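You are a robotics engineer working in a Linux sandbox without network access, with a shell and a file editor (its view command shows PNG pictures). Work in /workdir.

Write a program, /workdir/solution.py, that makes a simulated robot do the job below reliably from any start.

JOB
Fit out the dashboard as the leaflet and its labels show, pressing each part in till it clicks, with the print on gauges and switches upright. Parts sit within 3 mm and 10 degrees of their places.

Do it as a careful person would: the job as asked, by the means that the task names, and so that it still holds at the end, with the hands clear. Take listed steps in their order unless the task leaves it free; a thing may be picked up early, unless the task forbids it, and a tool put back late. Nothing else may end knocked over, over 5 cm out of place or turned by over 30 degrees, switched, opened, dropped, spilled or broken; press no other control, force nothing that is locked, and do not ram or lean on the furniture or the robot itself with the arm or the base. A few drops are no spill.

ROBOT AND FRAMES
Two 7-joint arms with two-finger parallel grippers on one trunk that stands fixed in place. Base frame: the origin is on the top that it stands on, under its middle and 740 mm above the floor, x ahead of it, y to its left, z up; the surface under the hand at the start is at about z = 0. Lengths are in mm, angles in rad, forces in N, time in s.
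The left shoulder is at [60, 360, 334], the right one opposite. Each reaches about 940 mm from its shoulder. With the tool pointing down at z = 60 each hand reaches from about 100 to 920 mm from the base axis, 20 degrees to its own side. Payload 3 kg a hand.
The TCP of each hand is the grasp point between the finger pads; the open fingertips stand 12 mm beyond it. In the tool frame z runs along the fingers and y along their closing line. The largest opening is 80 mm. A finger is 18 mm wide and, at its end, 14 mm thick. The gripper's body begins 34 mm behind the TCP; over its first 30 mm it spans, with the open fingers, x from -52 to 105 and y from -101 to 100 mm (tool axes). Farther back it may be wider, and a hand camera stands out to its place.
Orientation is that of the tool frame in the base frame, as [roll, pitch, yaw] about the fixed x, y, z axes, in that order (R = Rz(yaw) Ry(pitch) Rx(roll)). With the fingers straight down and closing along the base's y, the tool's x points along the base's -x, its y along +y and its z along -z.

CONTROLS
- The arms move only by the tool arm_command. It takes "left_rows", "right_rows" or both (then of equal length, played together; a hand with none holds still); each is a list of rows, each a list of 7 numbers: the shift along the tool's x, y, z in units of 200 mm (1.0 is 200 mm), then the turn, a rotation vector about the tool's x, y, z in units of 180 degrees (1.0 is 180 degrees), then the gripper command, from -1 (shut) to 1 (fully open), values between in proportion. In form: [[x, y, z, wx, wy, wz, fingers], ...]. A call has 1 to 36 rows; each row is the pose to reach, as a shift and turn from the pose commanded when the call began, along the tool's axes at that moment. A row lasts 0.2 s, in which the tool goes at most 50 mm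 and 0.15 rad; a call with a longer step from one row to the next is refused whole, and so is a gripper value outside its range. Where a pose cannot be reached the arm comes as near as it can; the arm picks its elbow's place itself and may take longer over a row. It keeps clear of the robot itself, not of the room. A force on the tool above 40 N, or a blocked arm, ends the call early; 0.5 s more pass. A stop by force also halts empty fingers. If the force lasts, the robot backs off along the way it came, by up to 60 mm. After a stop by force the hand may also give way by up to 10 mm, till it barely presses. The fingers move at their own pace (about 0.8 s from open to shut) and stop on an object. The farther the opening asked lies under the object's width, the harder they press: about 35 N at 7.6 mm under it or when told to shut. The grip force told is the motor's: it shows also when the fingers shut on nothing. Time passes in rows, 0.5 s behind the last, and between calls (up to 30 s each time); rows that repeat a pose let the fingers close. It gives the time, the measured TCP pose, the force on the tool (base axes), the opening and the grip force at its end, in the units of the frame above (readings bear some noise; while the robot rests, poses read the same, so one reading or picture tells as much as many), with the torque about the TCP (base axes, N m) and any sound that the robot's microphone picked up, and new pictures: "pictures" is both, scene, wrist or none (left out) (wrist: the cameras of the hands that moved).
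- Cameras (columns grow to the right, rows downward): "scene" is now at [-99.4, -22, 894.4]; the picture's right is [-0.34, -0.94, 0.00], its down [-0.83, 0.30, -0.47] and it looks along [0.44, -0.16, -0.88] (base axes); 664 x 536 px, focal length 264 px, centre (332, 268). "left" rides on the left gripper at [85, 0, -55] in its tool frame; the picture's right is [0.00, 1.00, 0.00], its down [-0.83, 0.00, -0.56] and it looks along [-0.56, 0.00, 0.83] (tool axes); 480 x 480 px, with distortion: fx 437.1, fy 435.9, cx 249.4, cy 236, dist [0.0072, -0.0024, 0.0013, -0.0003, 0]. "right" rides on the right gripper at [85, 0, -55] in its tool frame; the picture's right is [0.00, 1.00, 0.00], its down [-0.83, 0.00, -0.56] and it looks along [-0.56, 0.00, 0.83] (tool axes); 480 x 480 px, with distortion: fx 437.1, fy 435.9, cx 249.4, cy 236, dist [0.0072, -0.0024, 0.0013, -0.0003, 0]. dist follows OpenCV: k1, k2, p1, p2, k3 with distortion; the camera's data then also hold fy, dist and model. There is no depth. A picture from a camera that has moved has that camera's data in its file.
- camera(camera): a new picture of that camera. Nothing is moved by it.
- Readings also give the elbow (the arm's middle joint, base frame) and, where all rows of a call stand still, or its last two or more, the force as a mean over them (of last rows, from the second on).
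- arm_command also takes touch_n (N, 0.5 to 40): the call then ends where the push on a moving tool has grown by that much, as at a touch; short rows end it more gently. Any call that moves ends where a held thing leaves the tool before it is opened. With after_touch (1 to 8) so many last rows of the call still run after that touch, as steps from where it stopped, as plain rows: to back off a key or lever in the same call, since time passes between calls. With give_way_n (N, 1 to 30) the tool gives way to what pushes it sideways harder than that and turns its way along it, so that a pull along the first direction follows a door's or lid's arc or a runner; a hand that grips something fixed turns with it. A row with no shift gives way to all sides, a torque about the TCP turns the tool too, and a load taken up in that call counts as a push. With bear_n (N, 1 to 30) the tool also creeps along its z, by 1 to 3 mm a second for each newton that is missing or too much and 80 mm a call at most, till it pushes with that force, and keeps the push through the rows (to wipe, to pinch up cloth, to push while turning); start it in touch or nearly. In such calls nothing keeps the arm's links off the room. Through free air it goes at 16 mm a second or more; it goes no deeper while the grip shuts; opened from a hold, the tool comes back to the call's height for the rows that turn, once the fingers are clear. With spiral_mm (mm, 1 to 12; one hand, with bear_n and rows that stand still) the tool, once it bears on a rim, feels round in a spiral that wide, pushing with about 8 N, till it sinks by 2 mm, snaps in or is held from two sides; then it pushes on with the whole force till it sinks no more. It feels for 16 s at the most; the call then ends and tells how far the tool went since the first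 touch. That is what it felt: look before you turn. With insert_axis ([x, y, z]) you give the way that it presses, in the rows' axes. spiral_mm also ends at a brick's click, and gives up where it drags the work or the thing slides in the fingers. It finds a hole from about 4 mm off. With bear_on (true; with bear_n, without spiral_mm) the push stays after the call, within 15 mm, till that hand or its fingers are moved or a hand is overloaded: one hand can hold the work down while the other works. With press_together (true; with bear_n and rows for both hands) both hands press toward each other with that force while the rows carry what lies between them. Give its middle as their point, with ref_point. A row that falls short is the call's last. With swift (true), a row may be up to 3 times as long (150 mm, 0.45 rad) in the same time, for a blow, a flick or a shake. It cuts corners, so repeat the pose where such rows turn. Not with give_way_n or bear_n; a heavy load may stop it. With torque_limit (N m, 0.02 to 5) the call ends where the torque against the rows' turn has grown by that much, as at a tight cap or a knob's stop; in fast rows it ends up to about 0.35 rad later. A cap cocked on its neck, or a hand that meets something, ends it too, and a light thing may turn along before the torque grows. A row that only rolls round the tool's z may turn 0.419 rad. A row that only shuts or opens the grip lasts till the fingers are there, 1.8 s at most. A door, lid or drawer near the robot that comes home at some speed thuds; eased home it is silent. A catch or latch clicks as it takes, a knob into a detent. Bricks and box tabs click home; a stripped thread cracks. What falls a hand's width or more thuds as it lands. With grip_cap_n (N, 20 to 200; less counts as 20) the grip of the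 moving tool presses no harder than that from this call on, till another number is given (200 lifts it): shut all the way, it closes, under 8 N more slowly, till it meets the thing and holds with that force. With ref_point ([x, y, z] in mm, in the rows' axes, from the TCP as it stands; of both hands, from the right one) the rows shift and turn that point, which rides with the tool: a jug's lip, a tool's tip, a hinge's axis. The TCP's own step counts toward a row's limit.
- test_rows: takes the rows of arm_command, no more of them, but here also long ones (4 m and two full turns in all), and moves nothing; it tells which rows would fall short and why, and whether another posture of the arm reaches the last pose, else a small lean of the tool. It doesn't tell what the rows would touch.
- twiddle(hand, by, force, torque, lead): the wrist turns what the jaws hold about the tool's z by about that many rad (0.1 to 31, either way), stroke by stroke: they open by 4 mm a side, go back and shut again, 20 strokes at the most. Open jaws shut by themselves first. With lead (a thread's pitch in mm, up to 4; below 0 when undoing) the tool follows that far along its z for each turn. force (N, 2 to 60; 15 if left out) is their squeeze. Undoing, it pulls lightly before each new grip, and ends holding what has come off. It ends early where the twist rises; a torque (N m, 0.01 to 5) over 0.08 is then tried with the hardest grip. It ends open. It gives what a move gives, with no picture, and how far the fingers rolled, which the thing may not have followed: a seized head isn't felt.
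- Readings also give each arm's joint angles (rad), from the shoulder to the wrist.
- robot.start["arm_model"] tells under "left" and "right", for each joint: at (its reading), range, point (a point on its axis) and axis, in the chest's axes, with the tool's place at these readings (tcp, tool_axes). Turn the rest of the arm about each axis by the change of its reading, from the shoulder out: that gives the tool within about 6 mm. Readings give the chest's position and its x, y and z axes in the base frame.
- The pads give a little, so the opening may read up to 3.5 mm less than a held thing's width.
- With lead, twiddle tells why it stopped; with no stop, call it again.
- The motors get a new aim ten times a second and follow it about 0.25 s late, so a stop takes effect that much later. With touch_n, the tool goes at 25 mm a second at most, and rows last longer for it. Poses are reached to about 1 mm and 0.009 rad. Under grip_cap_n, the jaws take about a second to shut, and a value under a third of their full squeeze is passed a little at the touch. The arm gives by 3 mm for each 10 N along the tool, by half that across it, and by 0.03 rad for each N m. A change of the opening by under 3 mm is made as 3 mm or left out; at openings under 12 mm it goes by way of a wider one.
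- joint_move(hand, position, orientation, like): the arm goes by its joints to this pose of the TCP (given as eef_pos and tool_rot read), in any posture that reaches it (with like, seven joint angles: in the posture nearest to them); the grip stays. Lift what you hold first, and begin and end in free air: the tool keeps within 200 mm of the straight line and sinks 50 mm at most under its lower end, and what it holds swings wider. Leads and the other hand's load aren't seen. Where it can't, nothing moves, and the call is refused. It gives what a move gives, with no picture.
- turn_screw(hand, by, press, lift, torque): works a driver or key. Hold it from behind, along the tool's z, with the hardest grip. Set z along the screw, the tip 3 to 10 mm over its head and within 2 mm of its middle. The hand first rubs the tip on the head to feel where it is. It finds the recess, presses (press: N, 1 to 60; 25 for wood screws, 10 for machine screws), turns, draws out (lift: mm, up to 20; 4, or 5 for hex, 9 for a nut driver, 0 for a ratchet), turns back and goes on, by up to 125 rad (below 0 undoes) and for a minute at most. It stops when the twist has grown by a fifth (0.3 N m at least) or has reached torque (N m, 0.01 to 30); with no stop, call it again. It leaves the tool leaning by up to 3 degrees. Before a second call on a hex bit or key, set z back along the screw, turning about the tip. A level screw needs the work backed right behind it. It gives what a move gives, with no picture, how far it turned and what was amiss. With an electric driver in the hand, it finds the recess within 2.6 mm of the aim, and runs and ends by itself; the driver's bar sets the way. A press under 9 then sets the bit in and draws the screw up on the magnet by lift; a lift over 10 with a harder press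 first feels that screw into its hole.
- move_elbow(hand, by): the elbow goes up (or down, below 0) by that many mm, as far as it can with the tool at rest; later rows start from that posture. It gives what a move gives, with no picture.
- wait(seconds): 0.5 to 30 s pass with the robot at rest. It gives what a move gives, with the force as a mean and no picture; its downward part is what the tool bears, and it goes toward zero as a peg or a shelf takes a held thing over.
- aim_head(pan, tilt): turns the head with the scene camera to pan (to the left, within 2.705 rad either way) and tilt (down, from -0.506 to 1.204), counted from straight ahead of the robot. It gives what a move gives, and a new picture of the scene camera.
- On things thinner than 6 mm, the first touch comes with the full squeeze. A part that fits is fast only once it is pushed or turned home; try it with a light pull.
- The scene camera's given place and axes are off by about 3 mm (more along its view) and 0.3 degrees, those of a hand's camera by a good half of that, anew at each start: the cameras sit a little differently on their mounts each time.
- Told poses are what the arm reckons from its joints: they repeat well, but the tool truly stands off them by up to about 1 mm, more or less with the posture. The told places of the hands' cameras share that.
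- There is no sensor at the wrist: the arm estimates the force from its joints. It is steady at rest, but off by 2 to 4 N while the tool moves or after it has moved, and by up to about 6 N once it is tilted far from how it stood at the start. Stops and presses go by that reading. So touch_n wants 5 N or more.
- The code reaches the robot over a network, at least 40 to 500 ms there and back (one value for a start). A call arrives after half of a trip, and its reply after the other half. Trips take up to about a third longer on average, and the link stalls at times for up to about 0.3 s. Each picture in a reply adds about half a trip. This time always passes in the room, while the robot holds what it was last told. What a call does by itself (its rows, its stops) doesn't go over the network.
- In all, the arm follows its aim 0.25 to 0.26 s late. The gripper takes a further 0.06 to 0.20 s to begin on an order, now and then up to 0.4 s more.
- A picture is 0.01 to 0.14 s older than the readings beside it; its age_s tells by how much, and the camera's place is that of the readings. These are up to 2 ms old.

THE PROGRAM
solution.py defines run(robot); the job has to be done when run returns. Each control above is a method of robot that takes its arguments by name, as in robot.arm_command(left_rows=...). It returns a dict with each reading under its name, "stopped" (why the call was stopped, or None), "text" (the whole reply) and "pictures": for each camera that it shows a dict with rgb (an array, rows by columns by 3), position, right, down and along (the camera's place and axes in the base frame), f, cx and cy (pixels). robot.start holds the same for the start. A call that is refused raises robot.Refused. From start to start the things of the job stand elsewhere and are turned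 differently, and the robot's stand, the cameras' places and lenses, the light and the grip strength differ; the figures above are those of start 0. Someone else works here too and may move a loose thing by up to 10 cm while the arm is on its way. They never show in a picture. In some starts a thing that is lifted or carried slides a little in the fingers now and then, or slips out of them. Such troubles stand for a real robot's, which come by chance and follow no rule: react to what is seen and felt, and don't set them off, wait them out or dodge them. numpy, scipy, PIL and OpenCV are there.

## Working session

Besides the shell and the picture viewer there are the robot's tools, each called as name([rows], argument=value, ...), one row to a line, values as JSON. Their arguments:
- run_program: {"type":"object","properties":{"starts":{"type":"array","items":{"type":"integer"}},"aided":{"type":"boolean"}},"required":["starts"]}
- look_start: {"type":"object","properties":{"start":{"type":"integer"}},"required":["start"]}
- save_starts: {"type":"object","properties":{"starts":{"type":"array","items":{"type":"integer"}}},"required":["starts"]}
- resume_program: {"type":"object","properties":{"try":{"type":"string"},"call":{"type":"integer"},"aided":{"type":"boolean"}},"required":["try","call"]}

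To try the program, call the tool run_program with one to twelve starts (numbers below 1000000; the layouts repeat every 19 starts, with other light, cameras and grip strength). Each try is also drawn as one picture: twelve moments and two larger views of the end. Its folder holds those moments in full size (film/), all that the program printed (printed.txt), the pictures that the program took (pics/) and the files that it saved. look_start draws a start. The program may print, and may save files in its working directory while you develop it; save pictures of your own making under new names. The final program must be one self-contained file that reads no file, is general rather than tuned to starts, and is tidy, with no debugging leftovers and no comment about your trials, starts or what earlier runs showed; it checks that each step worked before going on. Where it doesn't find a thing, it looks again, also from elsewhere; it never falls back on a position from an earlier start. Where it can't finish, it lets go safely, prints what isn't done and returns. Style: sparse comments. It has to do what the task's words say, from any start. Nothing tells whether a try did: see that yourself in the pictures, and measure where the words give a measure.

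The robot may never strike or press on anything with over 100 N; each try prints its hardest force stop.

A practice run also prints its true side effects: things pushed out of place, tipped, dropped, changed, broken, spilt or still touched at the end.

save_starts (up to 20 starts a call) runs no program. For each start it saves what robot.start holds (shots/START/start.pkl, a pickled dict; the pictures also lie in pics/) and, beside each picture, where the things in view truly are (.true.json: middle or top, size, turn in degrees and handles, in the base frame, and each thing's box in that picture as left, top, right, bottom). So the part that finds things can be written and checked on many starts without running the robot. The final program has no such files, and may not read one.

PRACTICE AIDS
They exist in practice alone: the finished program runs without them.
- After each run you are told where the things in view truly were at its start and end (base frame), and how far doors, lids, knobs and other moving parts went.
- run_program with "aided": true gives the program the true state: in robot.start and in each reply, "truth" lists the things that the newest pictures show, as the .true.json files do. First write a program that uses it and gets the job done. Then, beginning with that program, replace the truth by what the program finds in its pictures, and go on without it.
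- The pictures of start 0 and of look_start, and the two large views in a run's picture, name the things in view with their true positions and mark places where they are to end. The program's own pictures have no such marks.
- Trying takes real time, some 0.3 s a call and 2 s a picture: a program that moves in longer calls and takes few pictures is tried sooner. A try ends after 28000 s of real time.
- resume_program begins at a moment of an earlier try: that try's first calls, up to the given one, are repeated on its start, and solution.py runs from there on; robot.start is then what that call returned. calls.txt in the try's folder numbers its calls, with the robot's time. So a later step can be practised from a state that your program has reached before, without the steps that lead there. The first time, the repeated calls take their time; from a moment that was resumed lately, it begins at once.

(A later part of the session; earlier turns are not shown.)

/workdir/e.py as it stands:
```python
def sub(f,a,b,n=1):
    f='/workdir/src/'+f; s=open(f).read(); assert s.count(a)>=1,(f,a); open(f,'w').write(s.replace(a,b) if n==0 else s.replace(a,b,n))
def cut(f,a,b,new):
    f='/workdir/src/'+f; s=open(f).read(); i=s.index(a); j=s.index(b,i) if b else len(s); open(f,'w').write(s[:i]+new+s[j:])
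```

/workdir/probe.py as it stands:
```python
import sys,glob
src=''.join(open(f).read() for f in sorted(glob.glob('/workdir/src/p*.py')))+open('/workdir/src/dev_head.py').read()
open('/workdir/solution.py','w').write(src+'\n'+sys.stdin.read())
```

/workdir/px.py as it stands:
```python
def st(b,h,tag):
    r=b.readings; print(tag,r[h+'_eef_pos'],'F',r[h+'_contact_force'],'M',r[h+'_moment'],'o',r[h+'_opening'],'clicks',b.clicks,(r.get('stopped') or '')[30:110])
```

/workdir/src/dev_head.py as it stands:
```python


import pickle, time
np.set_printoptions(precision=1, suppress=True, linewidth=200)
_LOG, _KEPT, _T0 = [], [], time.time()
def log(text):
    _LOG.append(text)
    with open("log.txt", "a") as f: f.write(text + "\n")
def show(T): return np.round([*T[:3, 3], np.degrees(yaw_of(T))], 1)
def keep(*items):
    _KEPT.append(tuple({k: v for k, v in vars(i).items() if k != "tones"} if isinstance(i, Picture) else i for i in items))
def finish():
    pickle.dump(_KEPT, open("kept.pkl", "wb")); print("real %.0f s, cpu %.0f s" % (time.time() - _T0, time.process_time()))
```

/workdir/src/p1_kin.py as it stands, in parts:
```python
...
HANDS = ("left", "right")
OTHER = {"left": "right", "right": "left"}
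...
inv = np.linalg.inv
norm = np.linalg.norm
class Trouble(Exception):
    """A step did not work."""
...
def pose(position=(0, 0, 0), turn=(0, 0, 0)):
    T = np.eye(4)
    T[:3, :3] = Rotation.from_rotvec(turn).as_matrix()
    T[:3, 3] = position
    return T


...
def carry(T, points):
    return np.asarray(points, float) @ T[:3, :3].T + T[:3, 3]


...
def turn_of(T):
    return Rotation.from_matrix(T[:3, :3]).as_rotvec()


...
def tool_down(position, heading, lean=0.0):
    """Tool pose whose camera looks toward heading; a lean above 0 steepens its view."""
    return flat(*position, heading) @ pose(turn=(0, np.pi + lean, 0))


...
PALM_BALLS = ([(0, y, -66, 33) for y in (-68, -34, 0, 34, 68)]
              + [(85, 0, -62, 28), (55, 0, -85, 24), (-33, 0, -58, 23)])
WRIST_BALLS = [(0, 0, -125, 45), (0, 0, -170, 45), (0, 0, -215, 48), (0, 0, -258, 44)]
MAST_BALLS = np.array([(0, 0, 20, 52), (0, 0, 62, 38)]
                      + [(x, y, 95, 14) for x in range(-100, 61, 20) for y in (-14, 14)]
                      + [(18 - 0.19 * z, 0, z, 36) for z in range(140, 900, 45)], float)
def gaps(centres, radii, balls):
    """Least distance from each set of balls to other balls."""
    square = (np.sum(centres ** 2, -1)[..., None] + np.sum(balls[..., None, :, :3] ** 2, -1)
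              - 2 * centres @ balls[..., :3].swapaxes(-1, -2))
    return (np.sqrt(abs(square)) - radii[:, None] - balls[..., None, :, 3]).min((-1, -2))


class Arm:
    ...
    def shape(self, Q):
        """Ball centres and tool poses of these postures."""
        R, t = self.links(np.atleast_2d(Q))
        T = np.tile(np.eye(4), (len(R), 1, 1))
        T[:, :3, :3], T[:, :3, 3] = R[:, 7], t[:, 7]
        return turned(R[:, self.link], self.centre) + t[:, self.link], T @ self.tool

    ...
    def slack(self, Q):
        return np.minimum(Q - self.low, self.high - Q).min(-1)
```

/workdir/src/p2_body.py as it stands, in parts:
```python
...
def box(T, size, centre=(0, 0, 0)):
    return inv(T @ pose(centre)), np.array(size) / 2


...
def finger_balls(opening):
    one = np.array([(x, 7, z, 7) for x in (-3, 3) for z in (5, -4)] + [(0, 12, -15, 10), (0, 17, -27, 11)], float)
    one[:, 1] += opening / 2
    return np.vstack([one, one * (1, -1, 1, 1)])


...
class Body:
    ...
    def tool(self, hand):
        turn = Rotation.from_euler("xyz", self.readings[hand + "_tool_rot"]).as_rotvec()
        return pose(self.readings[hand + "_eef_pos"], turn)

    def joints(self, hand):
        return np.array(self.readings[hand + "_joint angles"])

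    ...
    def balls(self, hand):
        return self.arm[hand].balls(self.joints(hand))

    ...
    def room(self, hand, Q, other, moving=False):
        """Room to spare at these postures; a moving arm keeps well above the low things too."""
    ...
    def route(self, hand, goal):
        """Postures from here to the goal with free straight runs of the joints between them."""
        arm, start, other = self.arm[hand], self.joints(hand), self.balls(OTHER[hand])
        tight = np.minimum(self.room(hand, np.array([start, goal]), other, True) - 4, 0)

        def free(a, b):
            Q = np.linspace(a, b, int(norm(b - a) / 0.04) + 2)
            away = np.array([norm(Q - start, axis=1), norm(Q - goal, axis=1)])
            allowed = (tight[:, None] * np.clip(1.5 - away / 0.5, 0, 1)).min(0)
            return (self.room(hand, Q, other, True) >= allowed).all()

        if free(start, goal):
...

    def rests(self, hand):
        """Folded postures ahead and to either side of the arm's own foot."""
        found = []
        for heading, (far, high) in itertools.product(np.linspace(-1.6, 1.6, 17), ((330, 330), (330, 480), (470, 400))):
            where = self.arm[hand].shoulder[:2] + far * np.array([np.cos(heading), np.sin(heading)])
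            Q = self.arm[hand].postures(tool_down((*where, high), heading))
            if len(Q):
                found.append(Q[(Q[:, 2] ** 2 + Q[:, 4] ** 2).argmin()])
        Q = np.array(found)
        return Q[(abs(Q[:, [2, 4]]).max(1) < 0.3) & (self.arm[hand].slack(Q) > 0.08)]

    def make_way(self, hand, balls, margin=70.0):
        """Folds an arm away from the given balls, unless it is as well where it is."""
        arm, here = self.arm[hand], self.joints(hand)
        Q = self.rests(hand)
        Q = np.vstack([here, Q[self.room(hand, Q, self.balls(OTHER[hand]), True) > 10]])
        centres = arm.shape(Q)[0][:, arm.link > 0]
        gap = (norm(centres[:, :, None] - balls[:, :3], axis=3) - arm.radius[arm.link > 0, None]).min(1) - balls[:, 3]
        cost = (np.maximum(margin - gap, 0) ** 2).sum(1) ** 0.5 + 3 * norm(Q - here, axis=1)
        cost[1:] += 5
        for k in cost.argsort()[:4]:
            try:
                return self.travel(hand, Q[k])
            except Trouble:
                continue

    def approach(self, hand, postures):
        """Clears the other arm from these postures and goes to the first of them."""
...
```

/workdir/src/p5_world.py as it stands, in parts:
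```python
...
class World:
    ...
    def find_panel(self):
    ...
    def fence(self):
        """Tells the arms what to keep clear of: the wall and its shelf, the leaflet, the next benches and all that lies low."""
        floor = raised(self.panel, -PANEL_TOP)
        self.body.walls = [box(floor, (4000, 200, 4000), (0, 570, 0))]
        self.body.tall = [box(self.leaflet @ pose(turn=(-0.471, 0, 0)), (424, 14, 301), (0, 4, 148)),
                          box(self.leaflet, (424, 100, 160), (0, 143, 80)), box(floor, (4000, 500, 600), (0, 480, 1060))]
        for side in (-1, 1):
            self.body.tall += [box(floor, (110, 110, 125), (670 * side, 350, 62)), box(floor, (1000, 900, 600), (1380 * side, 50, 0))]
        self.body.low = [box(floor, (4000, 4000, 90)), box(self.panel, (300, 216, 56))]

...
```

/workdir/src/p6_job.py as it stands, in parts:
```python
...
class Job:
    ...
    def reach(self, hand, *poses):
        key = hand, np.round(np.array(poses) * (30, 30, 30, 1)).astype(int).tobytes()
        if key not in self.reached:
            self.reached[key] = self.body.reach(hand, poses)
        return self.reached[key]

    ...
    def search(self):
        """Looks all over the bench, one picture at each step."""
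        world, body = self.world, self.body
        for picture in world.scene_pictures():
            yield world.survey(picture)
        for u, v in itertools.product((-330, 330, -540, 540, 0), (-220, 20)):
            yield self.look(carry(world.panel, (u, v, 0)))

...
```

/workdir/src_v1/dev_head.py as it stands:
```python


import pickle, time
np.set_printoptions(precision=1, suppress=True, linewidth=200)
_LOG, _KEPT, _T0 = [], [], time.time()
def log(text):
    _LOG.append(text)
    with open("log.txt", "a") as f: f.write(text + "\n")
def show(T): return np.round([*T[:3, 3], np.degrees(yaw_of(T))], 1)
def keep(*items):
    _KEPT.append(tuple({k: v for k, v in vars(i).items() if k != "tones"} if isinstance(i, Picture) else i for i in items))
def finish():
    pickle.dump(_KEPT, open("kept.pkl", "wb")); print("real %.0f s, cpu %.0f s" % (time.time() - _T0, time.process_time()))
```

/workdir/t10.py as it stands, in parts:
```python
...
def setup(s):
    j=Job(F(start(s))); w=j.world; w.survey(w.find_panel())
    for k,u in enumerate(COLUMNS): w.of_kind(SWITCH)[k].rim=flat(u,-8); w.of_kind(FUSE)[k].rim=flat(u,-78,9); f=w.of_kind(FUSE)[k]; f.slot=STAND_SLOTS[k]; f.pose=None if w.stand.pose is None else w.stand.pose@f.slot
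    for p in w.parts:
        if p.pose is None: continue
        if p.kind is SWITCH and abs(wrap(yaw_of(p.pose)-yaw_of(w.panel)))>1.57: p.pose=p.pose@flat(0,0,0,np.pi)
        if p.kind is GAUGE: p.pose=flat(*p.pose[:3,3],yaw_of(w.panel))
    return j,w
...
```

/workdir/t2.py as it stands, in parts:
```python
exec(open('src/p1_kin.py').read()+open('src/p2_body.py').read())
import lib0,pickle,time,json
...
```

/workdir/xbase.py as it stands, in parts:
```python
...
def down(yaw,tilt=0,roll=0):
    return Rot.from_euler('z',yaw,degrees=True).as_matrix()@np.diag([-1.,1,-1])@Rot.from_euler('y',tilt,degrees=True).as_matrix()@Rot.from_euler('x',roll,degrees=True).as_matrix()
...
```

run_program(starts=[9,12], aided=true)

```text
start 9: the program ran to its end; ended at 24 s after 16 calls; force stops 0; side effects: none; picture: runs/019_start9/film.png
truly, at the start (base frame, mm): fuel gauge middle [115.0, 10.0, 20.0], turned -37.0 degrees; volt gauge middle [349.0, -86.0, 20.0], turned -45.0 degrees; trim gauge middle [304.0, 61.0, 20.0], turned -21.0 degrees; rocker switch middle [279.0, -133.0, 18.0], turned -81.0 degrees; rocker switch middle [196.0, -204.0, 18.0], turned -79.0 degrees; rocker switch middle [218.0, -88.0, 18.0], turned -45.0 degrees; rocker switch middle [165.0, -127.0, 18.0], turned -45.0 degrees; rocker switch middle [255.0, -10.0, 18.0], turned -32.0 degrees; rocker switch middle [102.0, -247.0, 18.0], turned -68.0 degrees; fuse cover middle [684.0, -578.0, 13.0], turned -74.0 degrees; power outlet middle [617.0, -428.0, 22.0], turned -62.0 degrees; outlet cap middle [763.0, -465.0, 9.0], turned -22.0 degrees; stop button middle [761.0, -374.0, 22.0], turned -44.0 degrees; panel leaflet middle [619.0, -68.0, 133.0], turned -28.0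 degrees; fuse stand middle [532.0, -632.0, 8.0], turned -24.0 degrees
truly, at the end (base frame, mm): fuel gauge middle [115.0, 10.0, 20.0], turned -37.0 degrees; volt gauge middle [349.0, -86.0, 20.0], turned -45.0 degrees; trim gauge middle [304.0, 61.0, 20.0], turned -21.0 degrees; rocker switch middle [279.0, -133.0, 18.0], turned -81.0 degrees; rocker switch middle [218.0, -88.0, 18.0], turned -45.0 degrees; rocker switch middle [165.0, -127.0, 18.0], turned -45.0 degrees; rocker switch middle [255.0, -10.0, 18.0], turned -32.0 degrees; rocker switch middle [102.0, -247.0, 18.0], turned -68.0 degrees; fuse cover middle [684.0, -578.0, 13.0], turned -74.0 degrees; power outlet middle [617.0, -428.0, 22.0], turned -62.0 degrees; outlet cap middle [763.0, -465.0, 9.0], turned -22.0 degrees; stop button middle [761.0, -374.0, 22.0], turned -44.0 degrees
0 -12 9 9 left hand would fall short: row 3, 4, 5, 6, 7, 8, 9, 10, 11, 12, 13, 14, 15, 16 (row 3: the arm would meet the robot's body; short by 3.0 mm and 0.0 rad; no clear posture reaches the last pose from here)
0 -24 21 21 left hand would fall short: row 3, 4, 5, 6, 7, 8, 9, 10, 11, 12, 13, 14, 15, 16 (row 3: the arm would meet the robot's body; short by 4.0 mm and 0.0 rad; no clear posture reaches the last pose from here)
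0 -33 30 30 left hand would fall short: row 3, 4, 5, 6, 7, 8, 9, 10, 11, 12, 13, 14, 15, 16 (row 3: the arm would meet the robot's body; short by 6.0 mm and 0.0 rad; no clear posture reaches the last pose from here)
90 48 18 18 left hand would fall short: row 3, 4, 5, 6, 7, 8, 9, 10, 11, 12, 13, 14, 15, 16 (row 3: the arm would meet the robot's body; short by 6.0 mm and 0.0 rad; no clear posture reaches the last pose from here)
90 56 24 24 left hand would fall short: row 3, 4, 5, 6, 7, 8, 9, 10, 11, 12, 13, 14, 15, 16 (row 3: the arm would meet the robot's body; short by 6.0 mm and 0.0 rad; no clear posture reaches the last pose from here)

start 12: the program ran to its end; ended at 60 s after 32 calls; force stops 0; side effects: none; picture: runs/019_start12/film.png
truly, at the start (base frame, mm): fuel gauge middle [818.0, 421.0, 20.0], turned -124.0 degrees; volt gauge middle [612.0, 226.0, 20.0], turned -115.0 degrees; trim gauge middle [638.0, 346.0, 20.0], turned -165.0 degrees; rocker switch middle [564.0, 391.0, 18.0], turned -142.0 degrees; rocker switch middle [374.0, 474.0, 18.0], turned -130.0 degrees; rocker switch middle [495.0, 462.0, 18.0], turned -139.0 degrees; rocker switch middle [428.0, 548.0, 18.0], turned -126.0 degrees; rocker switch middle [575.0, 518.0, 18.0], turned -150.0 degrees; rocker switch middle [683.0, 534.0, 18.0], turned -134.0 degrees; fuse cover middle [192.0, 28.0, 13.0], turned -133.0 degrees; power outlet middle [327.0, 19.0, 22.0], turned -168.0 degrees; outlet cap middle [254.0, -44.0, 9.0], turned -117.0 degrees; stop button middle [268.0, -120.0, 22.0], turned -167.0 degrees; panel leaflet middle [557.0, -62.0, 133.0], turned -138.0 degrees
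truly, at the end (base frame, mm): fuel gauge middle [818.0, 421.0, 20.0], turned -124.0 degrees; volt gauge middle [612.0, 226.0, 20.0], turned -115.0 degrees; trim gauge middle [638.0, 346.0, 20.0], turned -165.0 degrees; rocker switch middle [564.0, 391.0, 18.0], turned -142.0 degrees; rocker switch middle [374.0, 474.0, 18.0], turned -130.0 degrees; rocker switch middle [495.0, 462.0, 18.0], turned -139.0 degrees; rocker switch middle [428.0, 548.0, 18.0], turned -126.0 degrees; rocker switch middle [575.0, 518.0, 18.0], turned -150.0 degrees; rocker switch middle [683.0, 534.0, 18.0], turned -134.0 degrees; power outlet middle [327.0, 19.0, 22.0], turned -168.0 degrees; fuse stand middle [116.0, 155.0, 8.0], turned -120.0 degrees
0 12 11 11 right hand would fall short: row 7, 8, 9, 10, 11, 12, 13, 14, 15 (row 7: the arm would meet the robot's body; short by 11.0 mm and 0.0 rad; no clear posture reaches the last pose from here; it does with the tool turned by [0.279, 
0 24 19 19 right hand would fall short: row 7, 8, 9, 10, 11, 12, 13, 14, 15, 16 (row 7: the arm would meet the robot's body; short by 9.0 mm and 0.0 rad; no clear posture reaches the last pose from here; it does with the tool turned by [0.26
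0 36 26 26 right hand would fall short: row 6, 7, 8, 9, 10, 11, 12, 13, 14, 15 (row 6: the arm would meet the robot's body; short by 5.0 mm and 0.0 rad; no clear posture reaches the last pose from here; it does with the tool turned by [0.122
180 -12 11 11 right hand would fall short: row 7, 8, 9, 10, 11, 12, 13, 14, 15, 16 (row 7: the arm would meet the robot's body; short by 7.0 mm and 0.0 rad; no clear posture reaches the last pose from here; it does with the tool turned by [0.27
180 -24 19 19 right hand would fall short: row 6, 7, 8, 9, 10, 11, 12, 13, 14, 15 (row 6: the arm would meet the robot's body; short by 4.0 mm and 0.0 rad; no clear posture reaches the last pose from here; it does with the tool turned by [0.262
180 -33 24 24 right hand would fall short: row 7, 8, 9, 10, 11, 12, 13, 14, 15, 16 (row 7: the arm would meet the robot's body; short by 10.0 mm and 0.0 rad; no clear posture reaches the last pose from here; it does with the tool turned by [0.1
```

```bash
cd /workdir && (cat px.py; cat <<'E'
def run(robot):
    import re
    j=Job(robot); b,w=j.body,j.world; w.find_panel(); out=[]
    rng=np.random.default_rng(1)
    for hand,centre,dirs,n in (('left',(60,-360),(0.6,1.5),160),('right',(60,-360),(0.3,1.3),100),('left',(0,0),(-0.8,0.8),70),('right',(0,0),(-0.8,0.3),50)):
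        way=b.reach(hand,[tool_down((330,-130,300),np.pi*0.75 if hand=='right' else -np.pi/2)]) or b.reach(hand,[tool_down((330,-130,300),np.pi)])
        b.approach(hand,way[1]); k=0
        while k<n:
            a=rng.uniform(*dirs); d=np.array([np.cos(a),np.sin(a)]); z=rng.choice([30,40,40,120]); h=rng.uniform(-np.pi,np.pi); lean=rng.choice([-0.55,-0.3,0,0,0.4,0.8,1.0])
            P=[tool_down((*(centre+d*r),z),h,lean) for r in np.linspace(340,68,35)]
            if not b.reach(hand,[P[0]]): continue
            k+=1
            rows=[]
            for T in P:
                c=inv(b.tool(hand))@T; rows.append([*(c[:3,3]/200).tolist(),*(turn_of(c)/np.pi).tolist(),0.3])
            try: r=robot.test_rows(**{hand+'_rows':rows})['text']
            except robot.Refused as e: r=str(e)
            out.append((hand,centre,np.array(P),b.joints(hand),b.joints(OTHER[hand]),r))
    pickle.dump(out,open('bound.pkl','wb')); print(out[0][-1]); print(out[5][-1])
E
) | python probe.py
```

```text
(no output)
```

run_program(starts=[9], aided=true)

```text
start 9: the program crashed; ended at 55 s after 188 calls; force stops 0; side effects: none; picture: runs/020_start9/film.png
truly, at the start (base frame, mm): fuel gauge middle [115.0, 10.0, 20.0], turned -37.0 degrees; volt gauge middle [349.0, -86.0, 20.0], turned -45.0 degrees; trim gauge middle [304.0, 61.0, 20.0], turned -21.0 degrees; rocker switch middle [279.0, -133.0, 18.0], turned -81.0 degrees; rocker switch middle [196.0, -204.0, 18.0], turned -79.0 degrees; rocker switch middle [218.0, -88.0, 18.0], turned -45.0 degrees; rocker switch middle [165.0, -127.0, 18.0], turned -45.0 degrees; rocker switch middle [255.0, -10.0, 18.0], turned -32.0 degrees; rocker switch middle [102.0, -247.0, 18.0], turned -68.0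 degrees; fuse cover middle [684.0, -578.0, 13.0], turned -74.0 degrees; power outlet middle [617.0, -428.0, 22.0], turned -62.0 degrees; outlet cap middle [763.0, -465.0, 9.0], turned -22.0 degrees; stop button middle [761.0, -374.0, 22.0], turned -44.0 degrees; panel leaflet middle [619.0, -68.0, 133.0], turned -28.0 degrees; fuse stand middle [532.0, -632.0, 8.0], turned -24.0 degrees
truly, at the end (base frame, mm): fuel gauge middle [115.0, 10.0, 20.0], turned -37.0 degrees; volt gauge middle [349.0, -86.0, 20.0], turned -45.0 degrees; trim gauge middle [304.0, 61.0, 20.0], turned -21.0 degrees; rocker switch middle [279.0, -133.0, 18.0], turned -81.0 degrees; rocker switch middle [196.0, -204.0, 18.0], turned -79.0 degrees; rocker switch middle [218.0, -88.0, 18.0], turned -45.0 degrees; rocker switch middle [165.0, -127.0, 18.0], turned -45.0 degrees; rocker switch middle [255.0, -10.0, 18.0], turned -32.0 degrees; rocker switch middle [102.0, -247.0, 18.0], turned -68.0 degrees; fuse cover middle [684.0, -578.0, 13.0], turned -74.0 degrees; power outlet middle [617.0, -428.0, 22.0], turned -62.0 degrees; outlet cap middle [763.0, -465.0, 9.0], turned -22.0 degrees; stop button middle [761.0, -374.0, 22.0], turned -44.0 degrees; panel leaflet middle [619.0, -68.0, 133.0], turned -28.0 degrees
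Traceback (most recent call last):
  File "solution.py", line 1457, in run
    b.approach(hand,way[1]); k=0
    ~~~~~~~~~~^^^^^^^^^^^^^
  File "solution.py", line 435, in approach
    self.travel(hand, postures[0])
    ~~~~~~~~~~~^^^^^^^^^^^^^^^^^^^
  File "solution.py", line 399, in travel
    raise Trouble(f"the {hand} arm does not get there")
<run_path>.Trouble: the right arm does not get there
```

```bash
cd /workdir && cat runs/020_start9/log.txt | cut -c1-250; grep -v test_rows runs/020_start9/calls.txt | cut -c1-200
```

```text
    refused right [0.33, -0.48, -0.33, 2.33, 0.2, 1.03, -1.07] [0.73, -0.57, -0.02, 2.71, -0.01, 1.0, -1.64]
    drift right [0.78, -0.23, -0.58, 0.04, -0.49, 0.07, 0.27]
    refused right [0.74, -1.09, -0.19, 2.47, 0.19, 0.94, -1.5] [0.73, -0.57, -0.02, 2.71, -0.01, 1.0, -1.64]
    refused right [0.74, -1.06, -0.18, 2.49, 0.17, 0.95, -1.52] [0.73, -0.57, -0.02, 2.71, -0.01, 1.0, -1.64]
    refused right [0.74, -1.06, -0.18, 2.49, 0.17, 0.95, -1.52] [0.73, -0.57, -0.02, 2.71, -0.01, 1.0, -1.64]
    refused right [0.74, -1.06, -0.18, 2.49, 0.17, 0.95, -1.52] [0.73, -0.57, -0.02, 2.71, -0.01, 1.0, -1.64]
    refused right [0.74, -1.06, -0.18, 2.49, 0.17, 0.95, -1.52] [0.73, -0.57, -0.02, 2.71, -0.01, 1.0, -1.64]
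1 0.3 s camera
2 5.1 s joint_move
163 34.0 s joint_move
164 35.4 s arm_command
165 36.7 s arm_command
166 39.0 s arm_command
167 40.8 s joint_move
168 41.9 s arm_command
169 42.8 s arm_command
170 43.7 s arm_command
171 44.7 s arm_command
172 45.6 s arm_command
173 46.4 s arm_command
174 47.4 s arm_command
175 48.3 s arm_command
176 49.1 s arm_command
177 50.1 s arm_command
178 51.0 s arm_command
179 52.0 s arm_command
180 53.1 s arm_command
181 53.9 s arm_command
182 54.8 s arm_command
```

View /workdir/runs/020_start9/film.png

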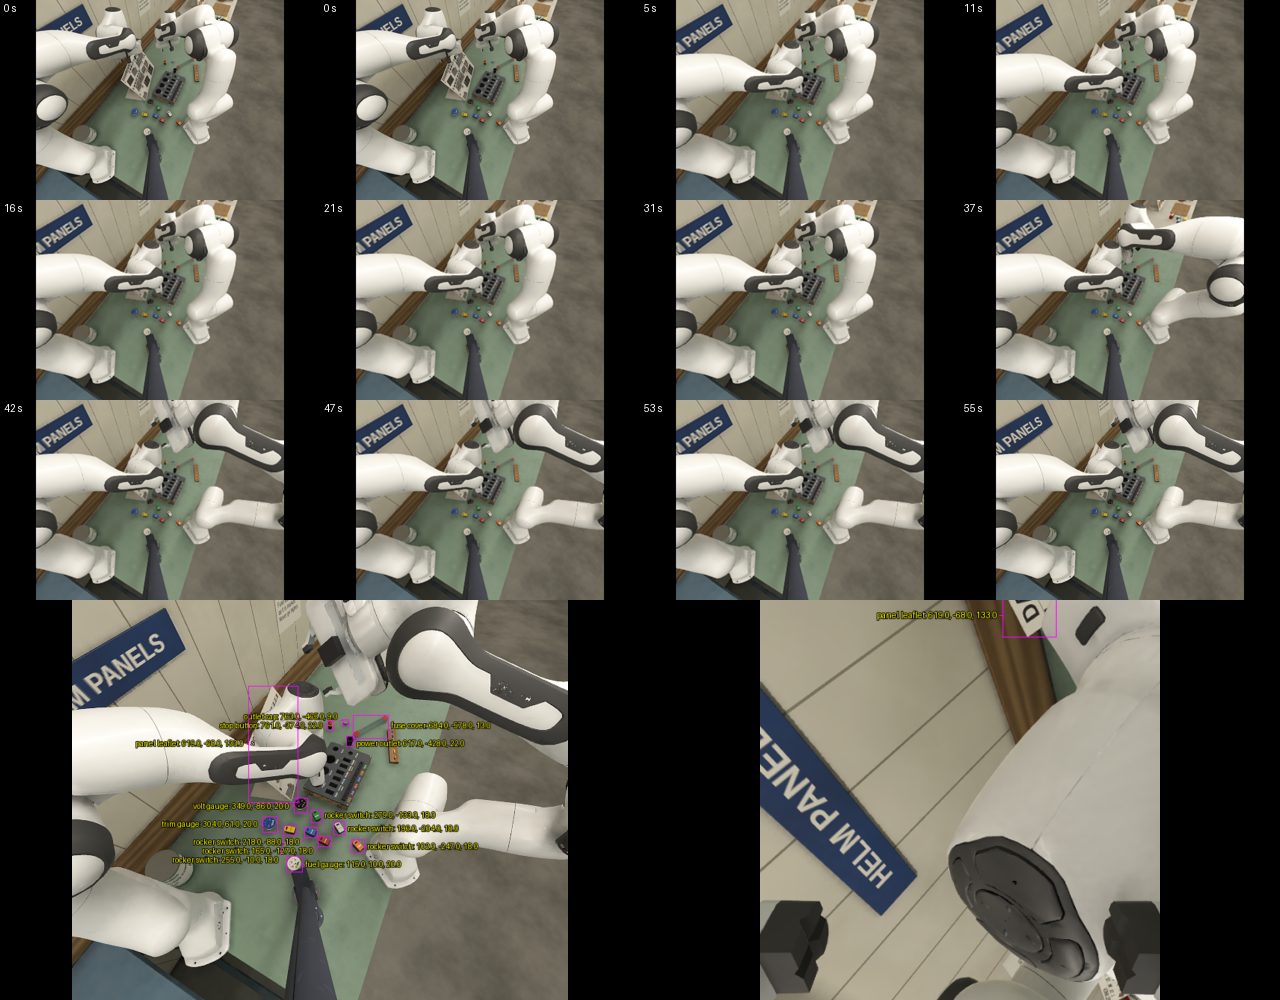

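```bash
cd /workdir && cat > kin.py <<'E'
from t10 import *
class K(F):
    def bind(s,body): s.b=body; s.n=0; s.dist=0
    def set(s,hand,q):
        T=s.b.arm[hand].shape(q)[1][0]; s.dist+=norm(q-s.b.joints(hand))
        return {hand+'_joint angles':list(q),hand+'_eef_pos':T[:3,3].tolist(),hand+'_tool_rot':Rotation.from_matrix(T[:3,:3]).as_euler('xyz').tolist(),'text':''}
    def joint_move(s,hand,position,orientation,like): s.n+=1; return s.set(hand,np.array(like))
def ksetup(s):
    j,w=setup(s); r=K(j.body.robot.start); r.bind(j.body); j.body.robot=r; return j,w,r
E
python - <<'E'
from kin import *
j,w,r=ksetup(9); b=j.body
way=b.reach('left',[tool_down((330,-130,300),-np.pi/2)]); b.approach('left',way[1])
for h in HANDS:
    Q=b.rests(h); rm=b.room(h,Q,b.balls(OTHER[h]),True); print(h,len(Q),[(tuple(T[:3,3].round().tolist()),round(x)) for T,x in zip(b.arm[h].shape(Q)[1],rm) if x>0])
E
```

```text
left 51 [((332.0, 174.0, 330.0), 4), ((364.0, 231.0, 330.0), 7)]
right 51 [((50.0, -690.0, 330.0), 45), ((50.0, -690.0, 480.0), 42), ((46.0, -830.0, 400.0), 66), ((116.0, -685.0, 330.0), 66), ((116.0, -685.0, 480.0), 66), ((140.0, -823.0, 400.0), 66), ((180.0, -668.0, 330.0), 66), ((180.0, -668.0, 480.0), 66), ((230.0, -798.0, 400.0), 66), ((238.0, -638.0, 330.0), 66), ((238.0, -638.0, 480.0), 66), ((314.0, -756.0, 400.0), 66), ((290.0, -597.0, 330.0), 66), ((290.0, -597.0, 480.0), 66), ((388.0, -697.0, 400.0), 66), ((332.0, -546.0, 330.0), 66), ((332.0, -546.0, 480.0), 66), ((448.0, -625.0, 400.0), 66), ((364.0, -489.0, 330.0), 66), ((364.0, -489.0, 480.0), 66), ((493.0, -543.0, 400.0), 66), ((384.0, -426.0, 330.0), 66), ((384.0, -426.0, 480.0), 66), ((521.0, -453.0, 400.0), 66), ((390.0, -360.0, 330.0), 30), ((390.0, -360.0, 480.0), 65), ((530.0, -360.0, 400.0), 66), ((521.0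, -267.0, 400.0), 4)]
```

```bash
cd /workdir && python - <<'E'
from e import *
f='p2_body.py'
cut(f,'    def rests','    def make_way','''    def rests(self, hand):
        """Postures in free air with the tool about down."""
        Q = self.random.uniform((-2.8, -0.9, -0.7, 1.2, -0.5, 0, 0), (2.8, 0.6, 0.7, 2.8, 0.5, 0, 0), (2500, 7))
        Q[:, 5], Q[:, 6] = np.pi - Q[:, 1] - Q[:, 3], np.clip(self.joints(hand)[6], -2, 2)
        Q = Q[self.arm[hand].slack(Q) > 0.2]
        Q = Q[self.arm[hand].shape(Q)[1][:, 2, 3] > 200]
        return Q[self.room(hand, Q, self.balls(OTHER[hand]), True) > 15][:400]

''')
sub(f,'''        Q = self.rests(hand)
        Q = np.vstack([here, Q[self.room(hand, Q, self.balls(OTHER[hand]), True) > 10]])
''','''        Q = np.vstack([here, self.rests(hand)])
''')
sub(f,'''        tight = np.minimum''','''        if self.room(hand, goal, other)[0] < -5:
            raise Trouble(f"no room for the {hand} arm")
        tight = np.minimum''')
sub('p5_world.py','''        for side in (-1, 1):
            self.body.tall += [box(floor, (110, 110, 125), (670 * side, 350, 62)), box(floor, (1000, 900, 600), (1380 * side, 50, 0))]
''','''        self.body.tall += [box(floor, (110, 110, 125), (-670, 350, 62))]
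        self.body.tall += [box(floor, (1000, 900, 640), (u, 50, 0)) for u in (-1380, 1380)]
''')
E
(cat px.py; cat <<'E'
def run(robot):
    j=Job(robot); b,w=j.body,j.world; w.find_panel(); out=[]
    rng=np.random.default_rng(1)
    for hand,centre,dirs,n in (('left',(60,-360),(0.6,1.5),200),('left',(0,0),(-0.8,0.8),70),('right',(60,-360),(0.3,1.3),120),('right',(0,0),(-0.8,0.3),50)):
        way=b.reach(hand,[tool_down((330,-130,300),np.pi*0.75 if hand=='right' else -np.pi/2)]) or b.reach(hand,[tool_down((330,-130,300),np.pi)])
        b.make_way(OTHER[hand],np.array([(x,y,z,100) for x in (100,200,300) for y in (-300,-200,-100,0) for z in (100,250,400)]),150)
        b.approach(hand,way[1]); k=0
        while k<n:
            a=rng.uniform(*dirs); d=np.array([np.cos(a),np.sin(a)]); z=rng.choice([30,40,40,120]); h=rng.uniform(-np.pi,np.pi); lean=rng.choice([-0.55,-0.3,0,0,0.4,0.8,1.0])
            P=[tool_down((*(centre+d*r),z),h,lean) for r in np.linspace(340,68,35)]
            if not b.reach(hand,[P[0]]): continue
            k+=1
            rows=[]
            for T in P:
                c=inv(b.tool(hand))@T; rows.append([*(c[:3,3]/200).tolist(),*(turn_of(c)/np.pi).tolist(),0.3])
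            try: r=robot.test_rows(**{hand+'_rows':rows})['text']
            except robot.Refused as e: r=str(e)
            out.append((hand,centre,np.array(P),b.joints(hand),b.joints(OTHER[hand]),r))
        pickle.dump(out,open('bound.pkl','wb'))
E
) | python probe.py
```

```text
(no output)
```

run_program(starts=[9], aided=true)

```text
start 9: the program ran to its end; ended at 97 s after 449 calls; force stops 0; side effects: none; picture: runs/021_start9/film.png
truly, at the start (base frame, mm): fuel gauge middle [115.0, 10.0, 20.0], turned -37.0 degrees; volt gauge middle [349.0, -86.0, 20.0], turned -45.0 degrees; trim gauge middle [304.0, 61.0, 20.0], turned -21.0 degrees; rocker switch middle [279.0, -133.0, 18.0], turned -81.0 degrees; rocker switch middle [196.0, -204.0, 18.0], turned -79.0 degrees; rocker switch middle [218.0, -88.0, 18.0], turned -45.0 degrees; rocker switch middle [165.0, -127.0, 18.0], turned -45.0 degrees; rocker switch middle [255.0, -10.0, 18.0], turned -32.0 degrees; rocker switch middle [102.0, -247.0, 18.0], turned -68.0 degrees; fuse cover middle [684.0, -578.0, 13.0], turned -74.0 degrees; power outlet middle [617.0, -428.0, 22.0], turned -62.0 degrees; outlet cap middle [763.0, -465.0, 9.0], turned -22.0 degrees; stop button middle [761.0, -374.0, 22.0], turned -44.0 degrees; panel leaflet middle [619.0, -68.0, 133.0], turned -28.0 degrees; fuse stand middle [532.0, -632.0, 8.0], turned -24.0 degrees
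truly, at the end (base frame, mm): fuel gauge middle [115.0, 10.0, 20.0], turned -37.0 degrees; volt gauge middle [349.0, -86.0, 20.0], turned -45.0 degrees; trim gauge middle [304.0, 61.0, 20.0], turned -21.0 degrees; rocker switch middle [279.0, -133.0, 18.0], turned -81.0 degrees; rocker switch middle [196.0, -204.0, 18.0], turned -79.0 degrees; rocker switch middle [218.0, -88.0, 18.0], turned -45.0 degrees; rocker switch middle [165.0, -127.0, 18.0], turned -45.0 degrees; rocker switch middle [255.0, -10.0, 18.0], turned -32.0 degrees; rocker switch middle [102.0, -247.0, 18.0], turned -68.0 degrees; fuse cover middle [684.0, -578.0, 13.0], turned -74.0 degrees; panel leaflet middle [619.0, -68.0, 133.0], turned -28.0 degrees
```

```bash
cd /workdir && cat > t17.py <<'E'
from kin import *
import re,collections
j,w,r=ksetup(9); b=j.body
D=pickle.load(open('runs/021_start9/bound.pkl','rb')); R=[]
for hand,c,P,q,qo,t in D:
    m=re.search(r'\(row (\d+): ([^;]*);',t)
    R.append((hand,c,P,q,qo,int(m.group(1))-1 if m else None,m.group(2) if m else t[:50],'no clear posture' in t))
if __name__=='__main__':
  print(collections.Counter((x[0],x[1],x[6][:40],x[5]==0) for x in R))
  print(D[0][4],D[300][4])
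  for hand,c,P,q,qo,k,why,_ in R[:200]:
    if k and 'body' in why:
        T=P[k-1]; rel=carry(inv(T),(*c,T[2,3])); 
        lean=np.degrees(np.arcsin(T[2,0]))
        if abs(lean)<1:
            hb=np.array(PALM_BALLS+WRIST_BALLS,float); cen=carry(T,hb[:,:3])
            print('r %.0f z %.0f dir %.0f base in tool %s ang %.0f gap %.0f'%(norm(T[:2,3]-c),T[2,3],np.degrees(np.arctan2(*(T[:2,3]-c)[::-1])),rel[:2].round(),np.degrees(np.arctan2(rel[1],rel[0])),gaps(cen[None],hb[:,3],b.arm['right'].balls(qo))[0]))
E
python t17.py | sort -k3,4 | head -70
```

```text
[ 0.7 -0.4 -0.6  2.1 -0.3  1.5  0. ] [ 1.9 -0.2  0.6  2.   0.   1.3 -0.5]
Counter({('left', (60, -360), "the arm would meet the robot's body", False): 165, ('right', (60, -360), "the arm would meet the robot's body", False): 62, ('left', (0, 0), "the arm would meet the robot's body", False): 60, ('right', (0, 0), "the arm would meet the robot's body", False): 40, ('right', (60, -360), 'joint 4 at its end (1 is at the shoulder', False): 39, ('left', (60, -360), 'the arm would meet the other arm', False): 25, ('left', (60, -360), "the arm would meet the robot's body", True): 10, ('left', (0, 0), 'every row is in reach', False): 6, ('right', (60, -360), 'joint 4, 7 at its end (1 is at the shoul', False): 6, ('right', (0, 0), 'every row is in reach', False): 5, ('right', (60, -360), 'joint 7 at its end (1 is at the shoulder', True): 3, ('left', (0, 0), "the arm would meet the robot's body", True): 2, ('right', (60, -360), 'joint 3, 4 at its end (1 is at the shoul', False): 2, ('right', (60, -360), 'joint 4, 7 at its end (1 is at the shoul', True): 2, ('right', (60, -360), 'joint 2, 4 at its end (1 is at the shoul', False): 2, ('right', (0, 0), 'joint 4 at its end (1 is at the shoulder', True): 2, ('left', (0, 0), 'joint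 1, 2, 4 at its end (1 is at the sh', True): 1, ('left', (0, 0), 'joint 4, 7 at its end (1 is at the shoul', True): 1, ('right', (60, -360), 'joint 2, 4, 7 at its end (1 is at the sh', False): 1, ('right', (60, -360), 'joint 2, 7 at its end (1 is at the shoul', True): 1, ('right', (60, -360), "the arm would meet the robot's body", True): 1, ('right', (60, -360), 'joint 4, 6 at its end (1 is at the shoul', False): 1, ('right', (0, 0), "the arm would meet the robot's body", True): 1, ('right', (0, 0), 'joint 4, 7 at its end (1 is at the shoul', True): 1, ('right', (0, 0), 'joint 2, 4 at its end (1 is at the shoul', True): 1})
r 148 z 120 dir 44 base in tool [-114.  -94.] ang -141 gap 25
r 156 z 120 dir 39 base in tool [ -94. -125.] ang -127 gap 17
r 156 z 120 dir 81 base in tool [ 104. -116.] ang -48 gap 14
r 180 z 120 dir 67 base in tool [180. -12.] ang -4 gap 9
r 244 z 120 dir 53 base in tool [222. 102.] ang 25 gap 83
r 164 z 30 dir 40 base in tool [-162.  -27.] ang -170 gap 37
r 164 z 30 dir 50 base in tool [-161.  -31.] ang -169 gap 37
r 188 z 30 dir 45 base in tool [108. 154.] ang 55 gap 34
r 196 z 30 dir 45 base in tool [171. -96.] ang -29 gap 29
r 196 z 30 dir 72 base in tool [167. 103.] ang 32 gap 32
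r 204 z 30 dir 43 base in tool [ -66. -193.] ang -109 gap 37
r 204 z 30 dir 50 base in tool [-64. 194.] ang 108 gap 37
r 204 z 30 dir 55 base in tool [-88. 184.] ang 116 gap 42
r 212 z 30 dir 41 base in tool [ -33. -209.] ang -99 gap 41
r 212 z 30 dir 46 base in tool [  10. -212.] ang -87 gap 40
r 156 z 40 dir 67 base in tool [-154.  -27.] ang -170 gap 30
r 164 z 40 dir 40 base in tool [-163.   19.] ang 173 gap 38
r 164 z 40 dir 42 base in tool [-162.  -27.] ang -170 gap 38
r 164 z 40 dir 46 base in tool [-161.   29.] ang 170 gap 38
r 164 z 40 dir 62 base in tool [-160.  -34.] ang -168 gap 38
r 172 z 40 dir 61 base in tool [ 118. -125.] ang -46 gap 29
r 172 z 40 dir 73 base in tool [-129.  114.] ang 139 gap 34
r 180 z 40 dir 36 base in tool [ 113. -140.] ang -51 gap 32
r 180 z 40 dir 54 base in tool [-120.  134.] ang 132 gap 35
r 180 z 40 dir 70 base in tool [-133.  121.] ang 138 gap 41
r 188 z 40 dir 39 base in tool [ 108. -154.] ang -55 gap 35
r 188 z 40 dir 48 base in tool [ 152. -110.] ang -36 gap 31
r 188 z 40 dir 52 base in tool [110. 152.] ang 54 gap 36
r 188 z 40 dir 60 base in tool [ 158. -102.] ang -33 gap 27
r 188 z 40 dir 65 base in tool [-118.  147.] ang 129 gap 39
r 188 z 40 dir 67 base in tool [-113.  151.] ang 127 gap 37
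r 188 z 40 dir 73 base in tool [-103. -157.] ang -123 gap 34
r 196 z 40 dir 41 base in tool [172. -95.] ang -29 gap 30
r 196 z 40 dir 43 base in tool [  84. -177.] ang -64 gap 35
r 196 z 40 dir 46 base in tool [ 102. -168.] ang -59 gap 40
r 196 z 40 dir 49 base in tool [-110.  162.] ang 124 gap 42
r 196 z 40 dir 49 base in tool [173. -92.] ang -28 gap 29
r 196 z 40 dir 61 base in tool [169.  99.] ang 30 gap 32
r 204 z 40 dir 35 base in tool [ 84. 186.] ang 66 gap 42
r 204 z 40 dir 40 base in tool [  5. 204.] ang 89 gap 33
r 204 z 40 dir 51 base in tool [188. -80.] ang -23 gap 32
r 204 z 40 dir 53 base in tool [ -37. -201.] ang -100 gap 35
r 204 z 40 dir 53 base in tool [ -38. -200.] ang -101 gap 35
r 204 z 40 dir 53 base in tool [-10. 204.] ang 93 gap 34
r 204 z 40 dir 57 base in tool [  84. -186.] ang -66 gap 42
r 204 z 40 dir 59 base in tool [ 55. 197.] ang 74 gap 37
r 204 z 40 dir 62 base in tool [ 50. 198.] ang 76 gap 36
r 204 z 40 dir 62 base in tool [-44. 199.] ang 103 gap 36
r 204 z 40 dir 70 base in tool [ -34. -201.] ang -100 gap 35
r 204 z 40 dir 78 base in tool [-11. 204.] ang 93 gap 34
r 212 z 40 dir 37 base in tool [204. -57.] ang -15 gap 34
r 212 z 40 dir 41 base in tool [  -9. -212.] ang -92 gap 41
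r 212 z 40 dir 43 base in tool [   8. -212.] ang -88 gap 41
r 212 z 40 dir 45 base in tool [  16. -211.] ang -86 gap 42
r 236 z 40 dir 53 base in tool [212. 104.] ang 26 gap 65
```

```bash
cd /workdir && python - <<'E'
from t17 import *
L=[]
for hand,c,P,q,qo,k,why,_ in R:
    if k and ('body' in why) and c[0]==60:
        T=P[k-1]; rel=carry(inv(T@pose(turn=(0,-np.arcsin(T[2,0]),0))),(*c,T[2,3])); lean=np.degrees(np.arcsin(T[2,0]))
        hb=np.vstack([PALM_BALLS+WRIST_BALLS]).astype(float); cen=carry(T,hb[:,:3]); fb=finger_balls(52); B=b.arm['right'].balls(qo if hand=='left' else q)[b.arm['right'].link<=1]
        L.append((norm(T[:2,3]-c),hand,T[2,3],np.degrees(np.arctan2(*(T[:2,3]-c)[::-1])),lean,np.degrees(np.arctan2(rel[1],rel[0])),gaps(cen[None],hb[:,3],B)[0],gaps(carry(T,fb[:,:3])[None],fb[:,3],B)[0]))
for l in sorted(L)[:45]: print('r %.0f %s z %.0f dir %.0f lean %.0f ang %.0f gap %.0f fing %.0f'%l)
E
```

```text
r 116 right z 30 dir 69 lean 57 ang 10 gap 34 fing 23
r 124 left z 30 dir 76 lean 57 ang -17 gap 41 fing 26
r 124 right z 120 dir 37 lean 57 ang -13 gap 44 fing 43
r 132 left z 30 dir 54 lean -32 ang 155 gap 40 fing 30
r 132 left z 30 dir 57 lean -32 ang -160 gap 40 fing 33
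r 132 left z 40 dir 37 lean -32 ang 172 gap 42 fing 41
r 132 left z 40 dir 43 lean -32 ang 163 gap 42 fing 36
r 132 left z 40 dir 73 lean -32 ang 167 gap 42 fing 37
r 132 left z 40 dir 77 lean 57 ang -19 gap 50 fing 34
r 132 left z 120 dir 36 lean 46 ang -22 gap 33 fing 45
r 132 left z 120 dir 38 lean 57 ang -24 gap 52 fing 44
r 132 left z 120 dir 46 lean 46 ang 28 gap 34 fing 42
r 132 left z 120 dir 71 lean -17 ang 157 gap 37 fing 45
r 132 left z 120 dir 83 lean -17 ang 155 gap 37 fing 44
r 140 left z 30 dir 66 lean 46 ang -19 gap 37 fing 41
r 140 left z 40 dir 65 lean 46 ang 17 gap 38 fing 43
r 140 left z 120 dir 46 lean 23 ang -35 gap 13 fing 46
r 140 left z 120 dir 66 lean -17 ang 150 gap 46 fing 49
r 140 left z 120 dir 79 lean 57 ang -32 gap 60 fing 48
r 140 left z 30 dir 38 lean -32 ang -142 gap 41 fing 31
r 140 left z 40 dir 59 lean 46 ang -7 gap 37 fing 48
r 148 left z 30 dir 65 lean -17 ang -150 gap 42 fing 44
r 148 left z 30 dir 79 lean 46 ang -42 gap 48 fing 37
r 148 left z 40 dir 37 lean -17 ang -148 gap 42 fing 43
r 148 left z 40 dir 53 lean -17 ang 167 gap 41 fing 54
r 148 left z 40 dir 60 lean -17 ang 168 gap 41 fing 54
r 148 left z 120 dir 39 lean -17 ang 138 gap 41 fing 51
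r 148 left z 120 dir 44 lean -0 ang -141 gap 25 fing 53
r 148 left z 120 dir 51 lean 23 ang -37 gap 22 fing 53
r 148 left z 120 dir 69 lean 46 ang -42 gap 52 fing 50
r 148 left z 120 dir 77 lean -32 ang 136 gap 55 fing 50
r 148 right z 30 dir 38 lean 46 ang 45 gap 48 fing 35
r 148 right z 40 dir 35 lean 46 ang -47 gap 49 fing 36
r 148 right z 40 dir 43 lean 46 ang 40 gap 49 fing 39
r 156 left z 30 dir 45 lean 57 ang 48 gap 60 fing 42
r 156 left z 40 dir 36 lean -32 ang 132 gap 42 fing 43
r 156 left z 40 dir 43 lean 46 ang 57 gap 42 fing 40
r 156 left z 40 dir 67 lean -0 ang -170 gap 30 fing 65
r 156 left z 120 dir 39 lean -0 ang -127 gap 17 fing 53
r 156 left z 120 dir 39 lean 57 ang 53 gap 68 fing 54
r 156 left z 120 dir 48 lean 23 ang 62 gap 30 fing 52
r 156 left z 120 dir 67 lean 23 ang -59 gap 33 fing 52
r 156 left z 120 dir 81 lean -0 ang -48 gap 14 fing 56
r 156 right z 30 dir 57 lean 57 ang -60 gap 43 fing 38
r 156 right z 40 dir 21 lean -0 ang 168 gap 30 fing 63
```

```bash
cd /workdir && cat > t18.py <<'E'
from t17 import *
from scipy.optimize import least_squares
hb=np.vstack([PALM_BALLS+WRIST_BALLS,finger_balls(52)]).astype(float)
def data(cx):
    return [(hand,(P[k-1]+P[k])/2,q,qo) for hand,c,P,q,qo,k,why,_ in R if k and 'body' in why and c[0]==cx]
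if __name__=='__main__':
  for cx in (60,0):
    X=data(cx); out=[]
    for hand,T,q,qo in X:
        B=b.arm['right'].balls(qo if hand=='left' else q)[b.arm['right'].link<=1] if cx else MAST_BALLS
        cen=carry(T,hb[:,:3]); G=norm(cen[:,None]-B[:,:3],axis=2)-hb[:,3:]-B[:,3]; i,k=np.unravel_index(G.argmin(),G.shape)
        out.append((hand,i,k,G.min()))
    import collections
    g=collections.defaultdict(list)
    for h,i,k,v in out: g[h,('palm' if i<5 else 'cam' if i<7 else 'back' if i<8 else 'wrist' if i<12 else 'finger'),int(k)].append(v)
    for k in sorted(g): print(cx,k,len(g[k]),np.percentile(g[k],[0,25,50,75,100]).round())
E
python t18.py
```

```text
60 ('left', 'back', 1) 10 [26. 33. 34. 37. 38.]
60 ('left', 'back', 3) 3 [33. 33. 33. 37. 42.]
60 ('left', 'cam', 1) 15 [24. 27. 28. 32. 62.]
60 ('left', 'cam', 2) 2 [33. 34. 34. 34. 34.]
60 ('left', 'cam', 3) 6 [ 5. 12. 24. 29. 80.]
60 ('left', 'cam', 7) 1 [201. 201. 201. 201. 201.]
60 ('left', 'finger', 0) 11 [22. 28. 32. 35. 38.]
60 ('left', 'finger', 1) 5 [41. 44. 46. 47. 51.]
60 ('left', 'palm', 0) 2 [34. 39. 44. 49. 54.]
60 ('left', 'palm', 1) 74 [25. 31. 34. 38. 46.]
60 ('left', 'palm', 2) 4 [38. 43. 45. 47. 53.]
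60 ('left', 'palm', 3) 14 [14. 27. 35. 37. 40.]
60 ('left', 'wrist', 2) 2 [34. 39. 44. 49. 54.]
60 ('left', 'wrist', 3) 6 [ 3. 17. 23. 44. 51.]
60 ('left', 'wrist', 5) 1 [23. 23. 23. 23. 23.]
60 ('left', 'wrist', 6) 2 [ 8. 20. 32. 44. 56.]
60 ('left', 'wrist', 7) 7 [ 10.  21.  25.  39. 102.]
60 ('right', 'back', 1) 1 [26. 26. 26. 26. 26.]
60 ('right', 'back', 3) 2 [120. 131. 143. 154. 165.]
60 ('right', 'cam', 1) 13 [21. 24. 29. 33. 36.]
60 ('right', 'finger', 0) 6 [19. 32. 33. 35. 38.]
60 ('right', 'finger', 1) 3 [39. 45. 51. 61. 72.]
60 ('right', 'palm', 0) 2 [35. 38. 41. 44. 47.]
60 ('right', 'palm', 1) 26 [19. 30. 32. 35. 95.]
60 ('right', 'palm', 3) 1 [130. 130. 130. 130. 130.]
60 ('right', 'wrist', 3) 2 [14. 26. 37. 48. 59.]
60 ('right', 'wrist', 5) 1 [34. 34. 34. 34. 34.]
60 ('right', 'wrist', 7) 4 [ 20.  38.  46.  71. 143.]
60 ('right', 'wrist', 8) 1 [43. 43. 43. 43. 43.]
0 ('left', 'back', 18) 3 [-27. -27. -27. -12.   2.]
0 ('left', 'back', 19) 2 [-33. -31. -30. -28. -27.]
0 ('left', 'cam', 17) 1 [-21. -21. -21. -21. -21.]
0 ('left', 'cam', 18) 3 [-16. -13.  -9.  55. 119.]
0 ('left', 'cam', 19) 1 [-13. -13. -13. -13. -13.]
0 ('left', 'cam', 20) 2 [-27. -19. -12.  -5.   2.]
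0 ('left', 'finger', 0) 1 [17. 17. 17. 17. 17.]
0 ('left', 'finger', 18) 1 [14. 14. 14. 14. 14.]
0 ('left', 'palm', 16) 1 [-13. -13. -13. -13. -13.]
0 ('left', 'palm', 17) 2 [-17. -16. -15. -14. -13.]
0 ('left', 'palm', 18) 14 [-40. -30.  -5.   2.  80.]
0 ('left', 'palm', 19) 13 [-39. -33. -20. -10.  47.]
0 ('left', 'palm', 21) 8 [-23. -17. -13. -10.   1.]
0 ('left', 'wrist', 18) 1 [20. 20. 20. 20. 20.]
0 ('left', 'wrist', 21) 5 [-31. -26. -25. -20. -20.]
0 ('left', 'wrist', 22) 1 [-2. -2. -2. -2. -2.]
0 ('left', 'wrist', 23) 1 [-29. -29. -29. -29. -29.]
0 ('right', 'back', 18) 3 [-30. -27. -25. -21. -16.]
0 ('right', 'cam', 1) 1 [-5. -5. -5. -5. -5.]
0 ('right', 'cam', 19) 2 [-22. -10.   1.  12.  23.]
0 ('right', 'cam', 21) 1 [-29. -29. -29. -29. -29.]
0 ('right', 'palm', 16) 3 [-21. -21. -20. -16. -11.]
0 ('right', 'palm', 17) 1 [-8. -8. -8. -8. -8.]
0 ('right', 'palm', 18) 14 [-41. -34. -25. -11.  69.]
0 ('right', 'palm', 19) 5 [-40. -33. -30. -22. -13.]
0 ('right', 'palm', 21) 4 [-19. -18. -18. -17. -13.]
0 ('right', 'wrist', 18) 1 [-31. -31. -31. -31. -31.]
0 ('right', 'wrist', 19) 1 [-17. -17. -17. -17. -17.]
0 ('right', 'wrist', 23) 2 [-28. -27. -27. -27. -26.]
0 ('right', 'wrist', 24) 2 [-31. -29. -26. -24. -22.]
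```

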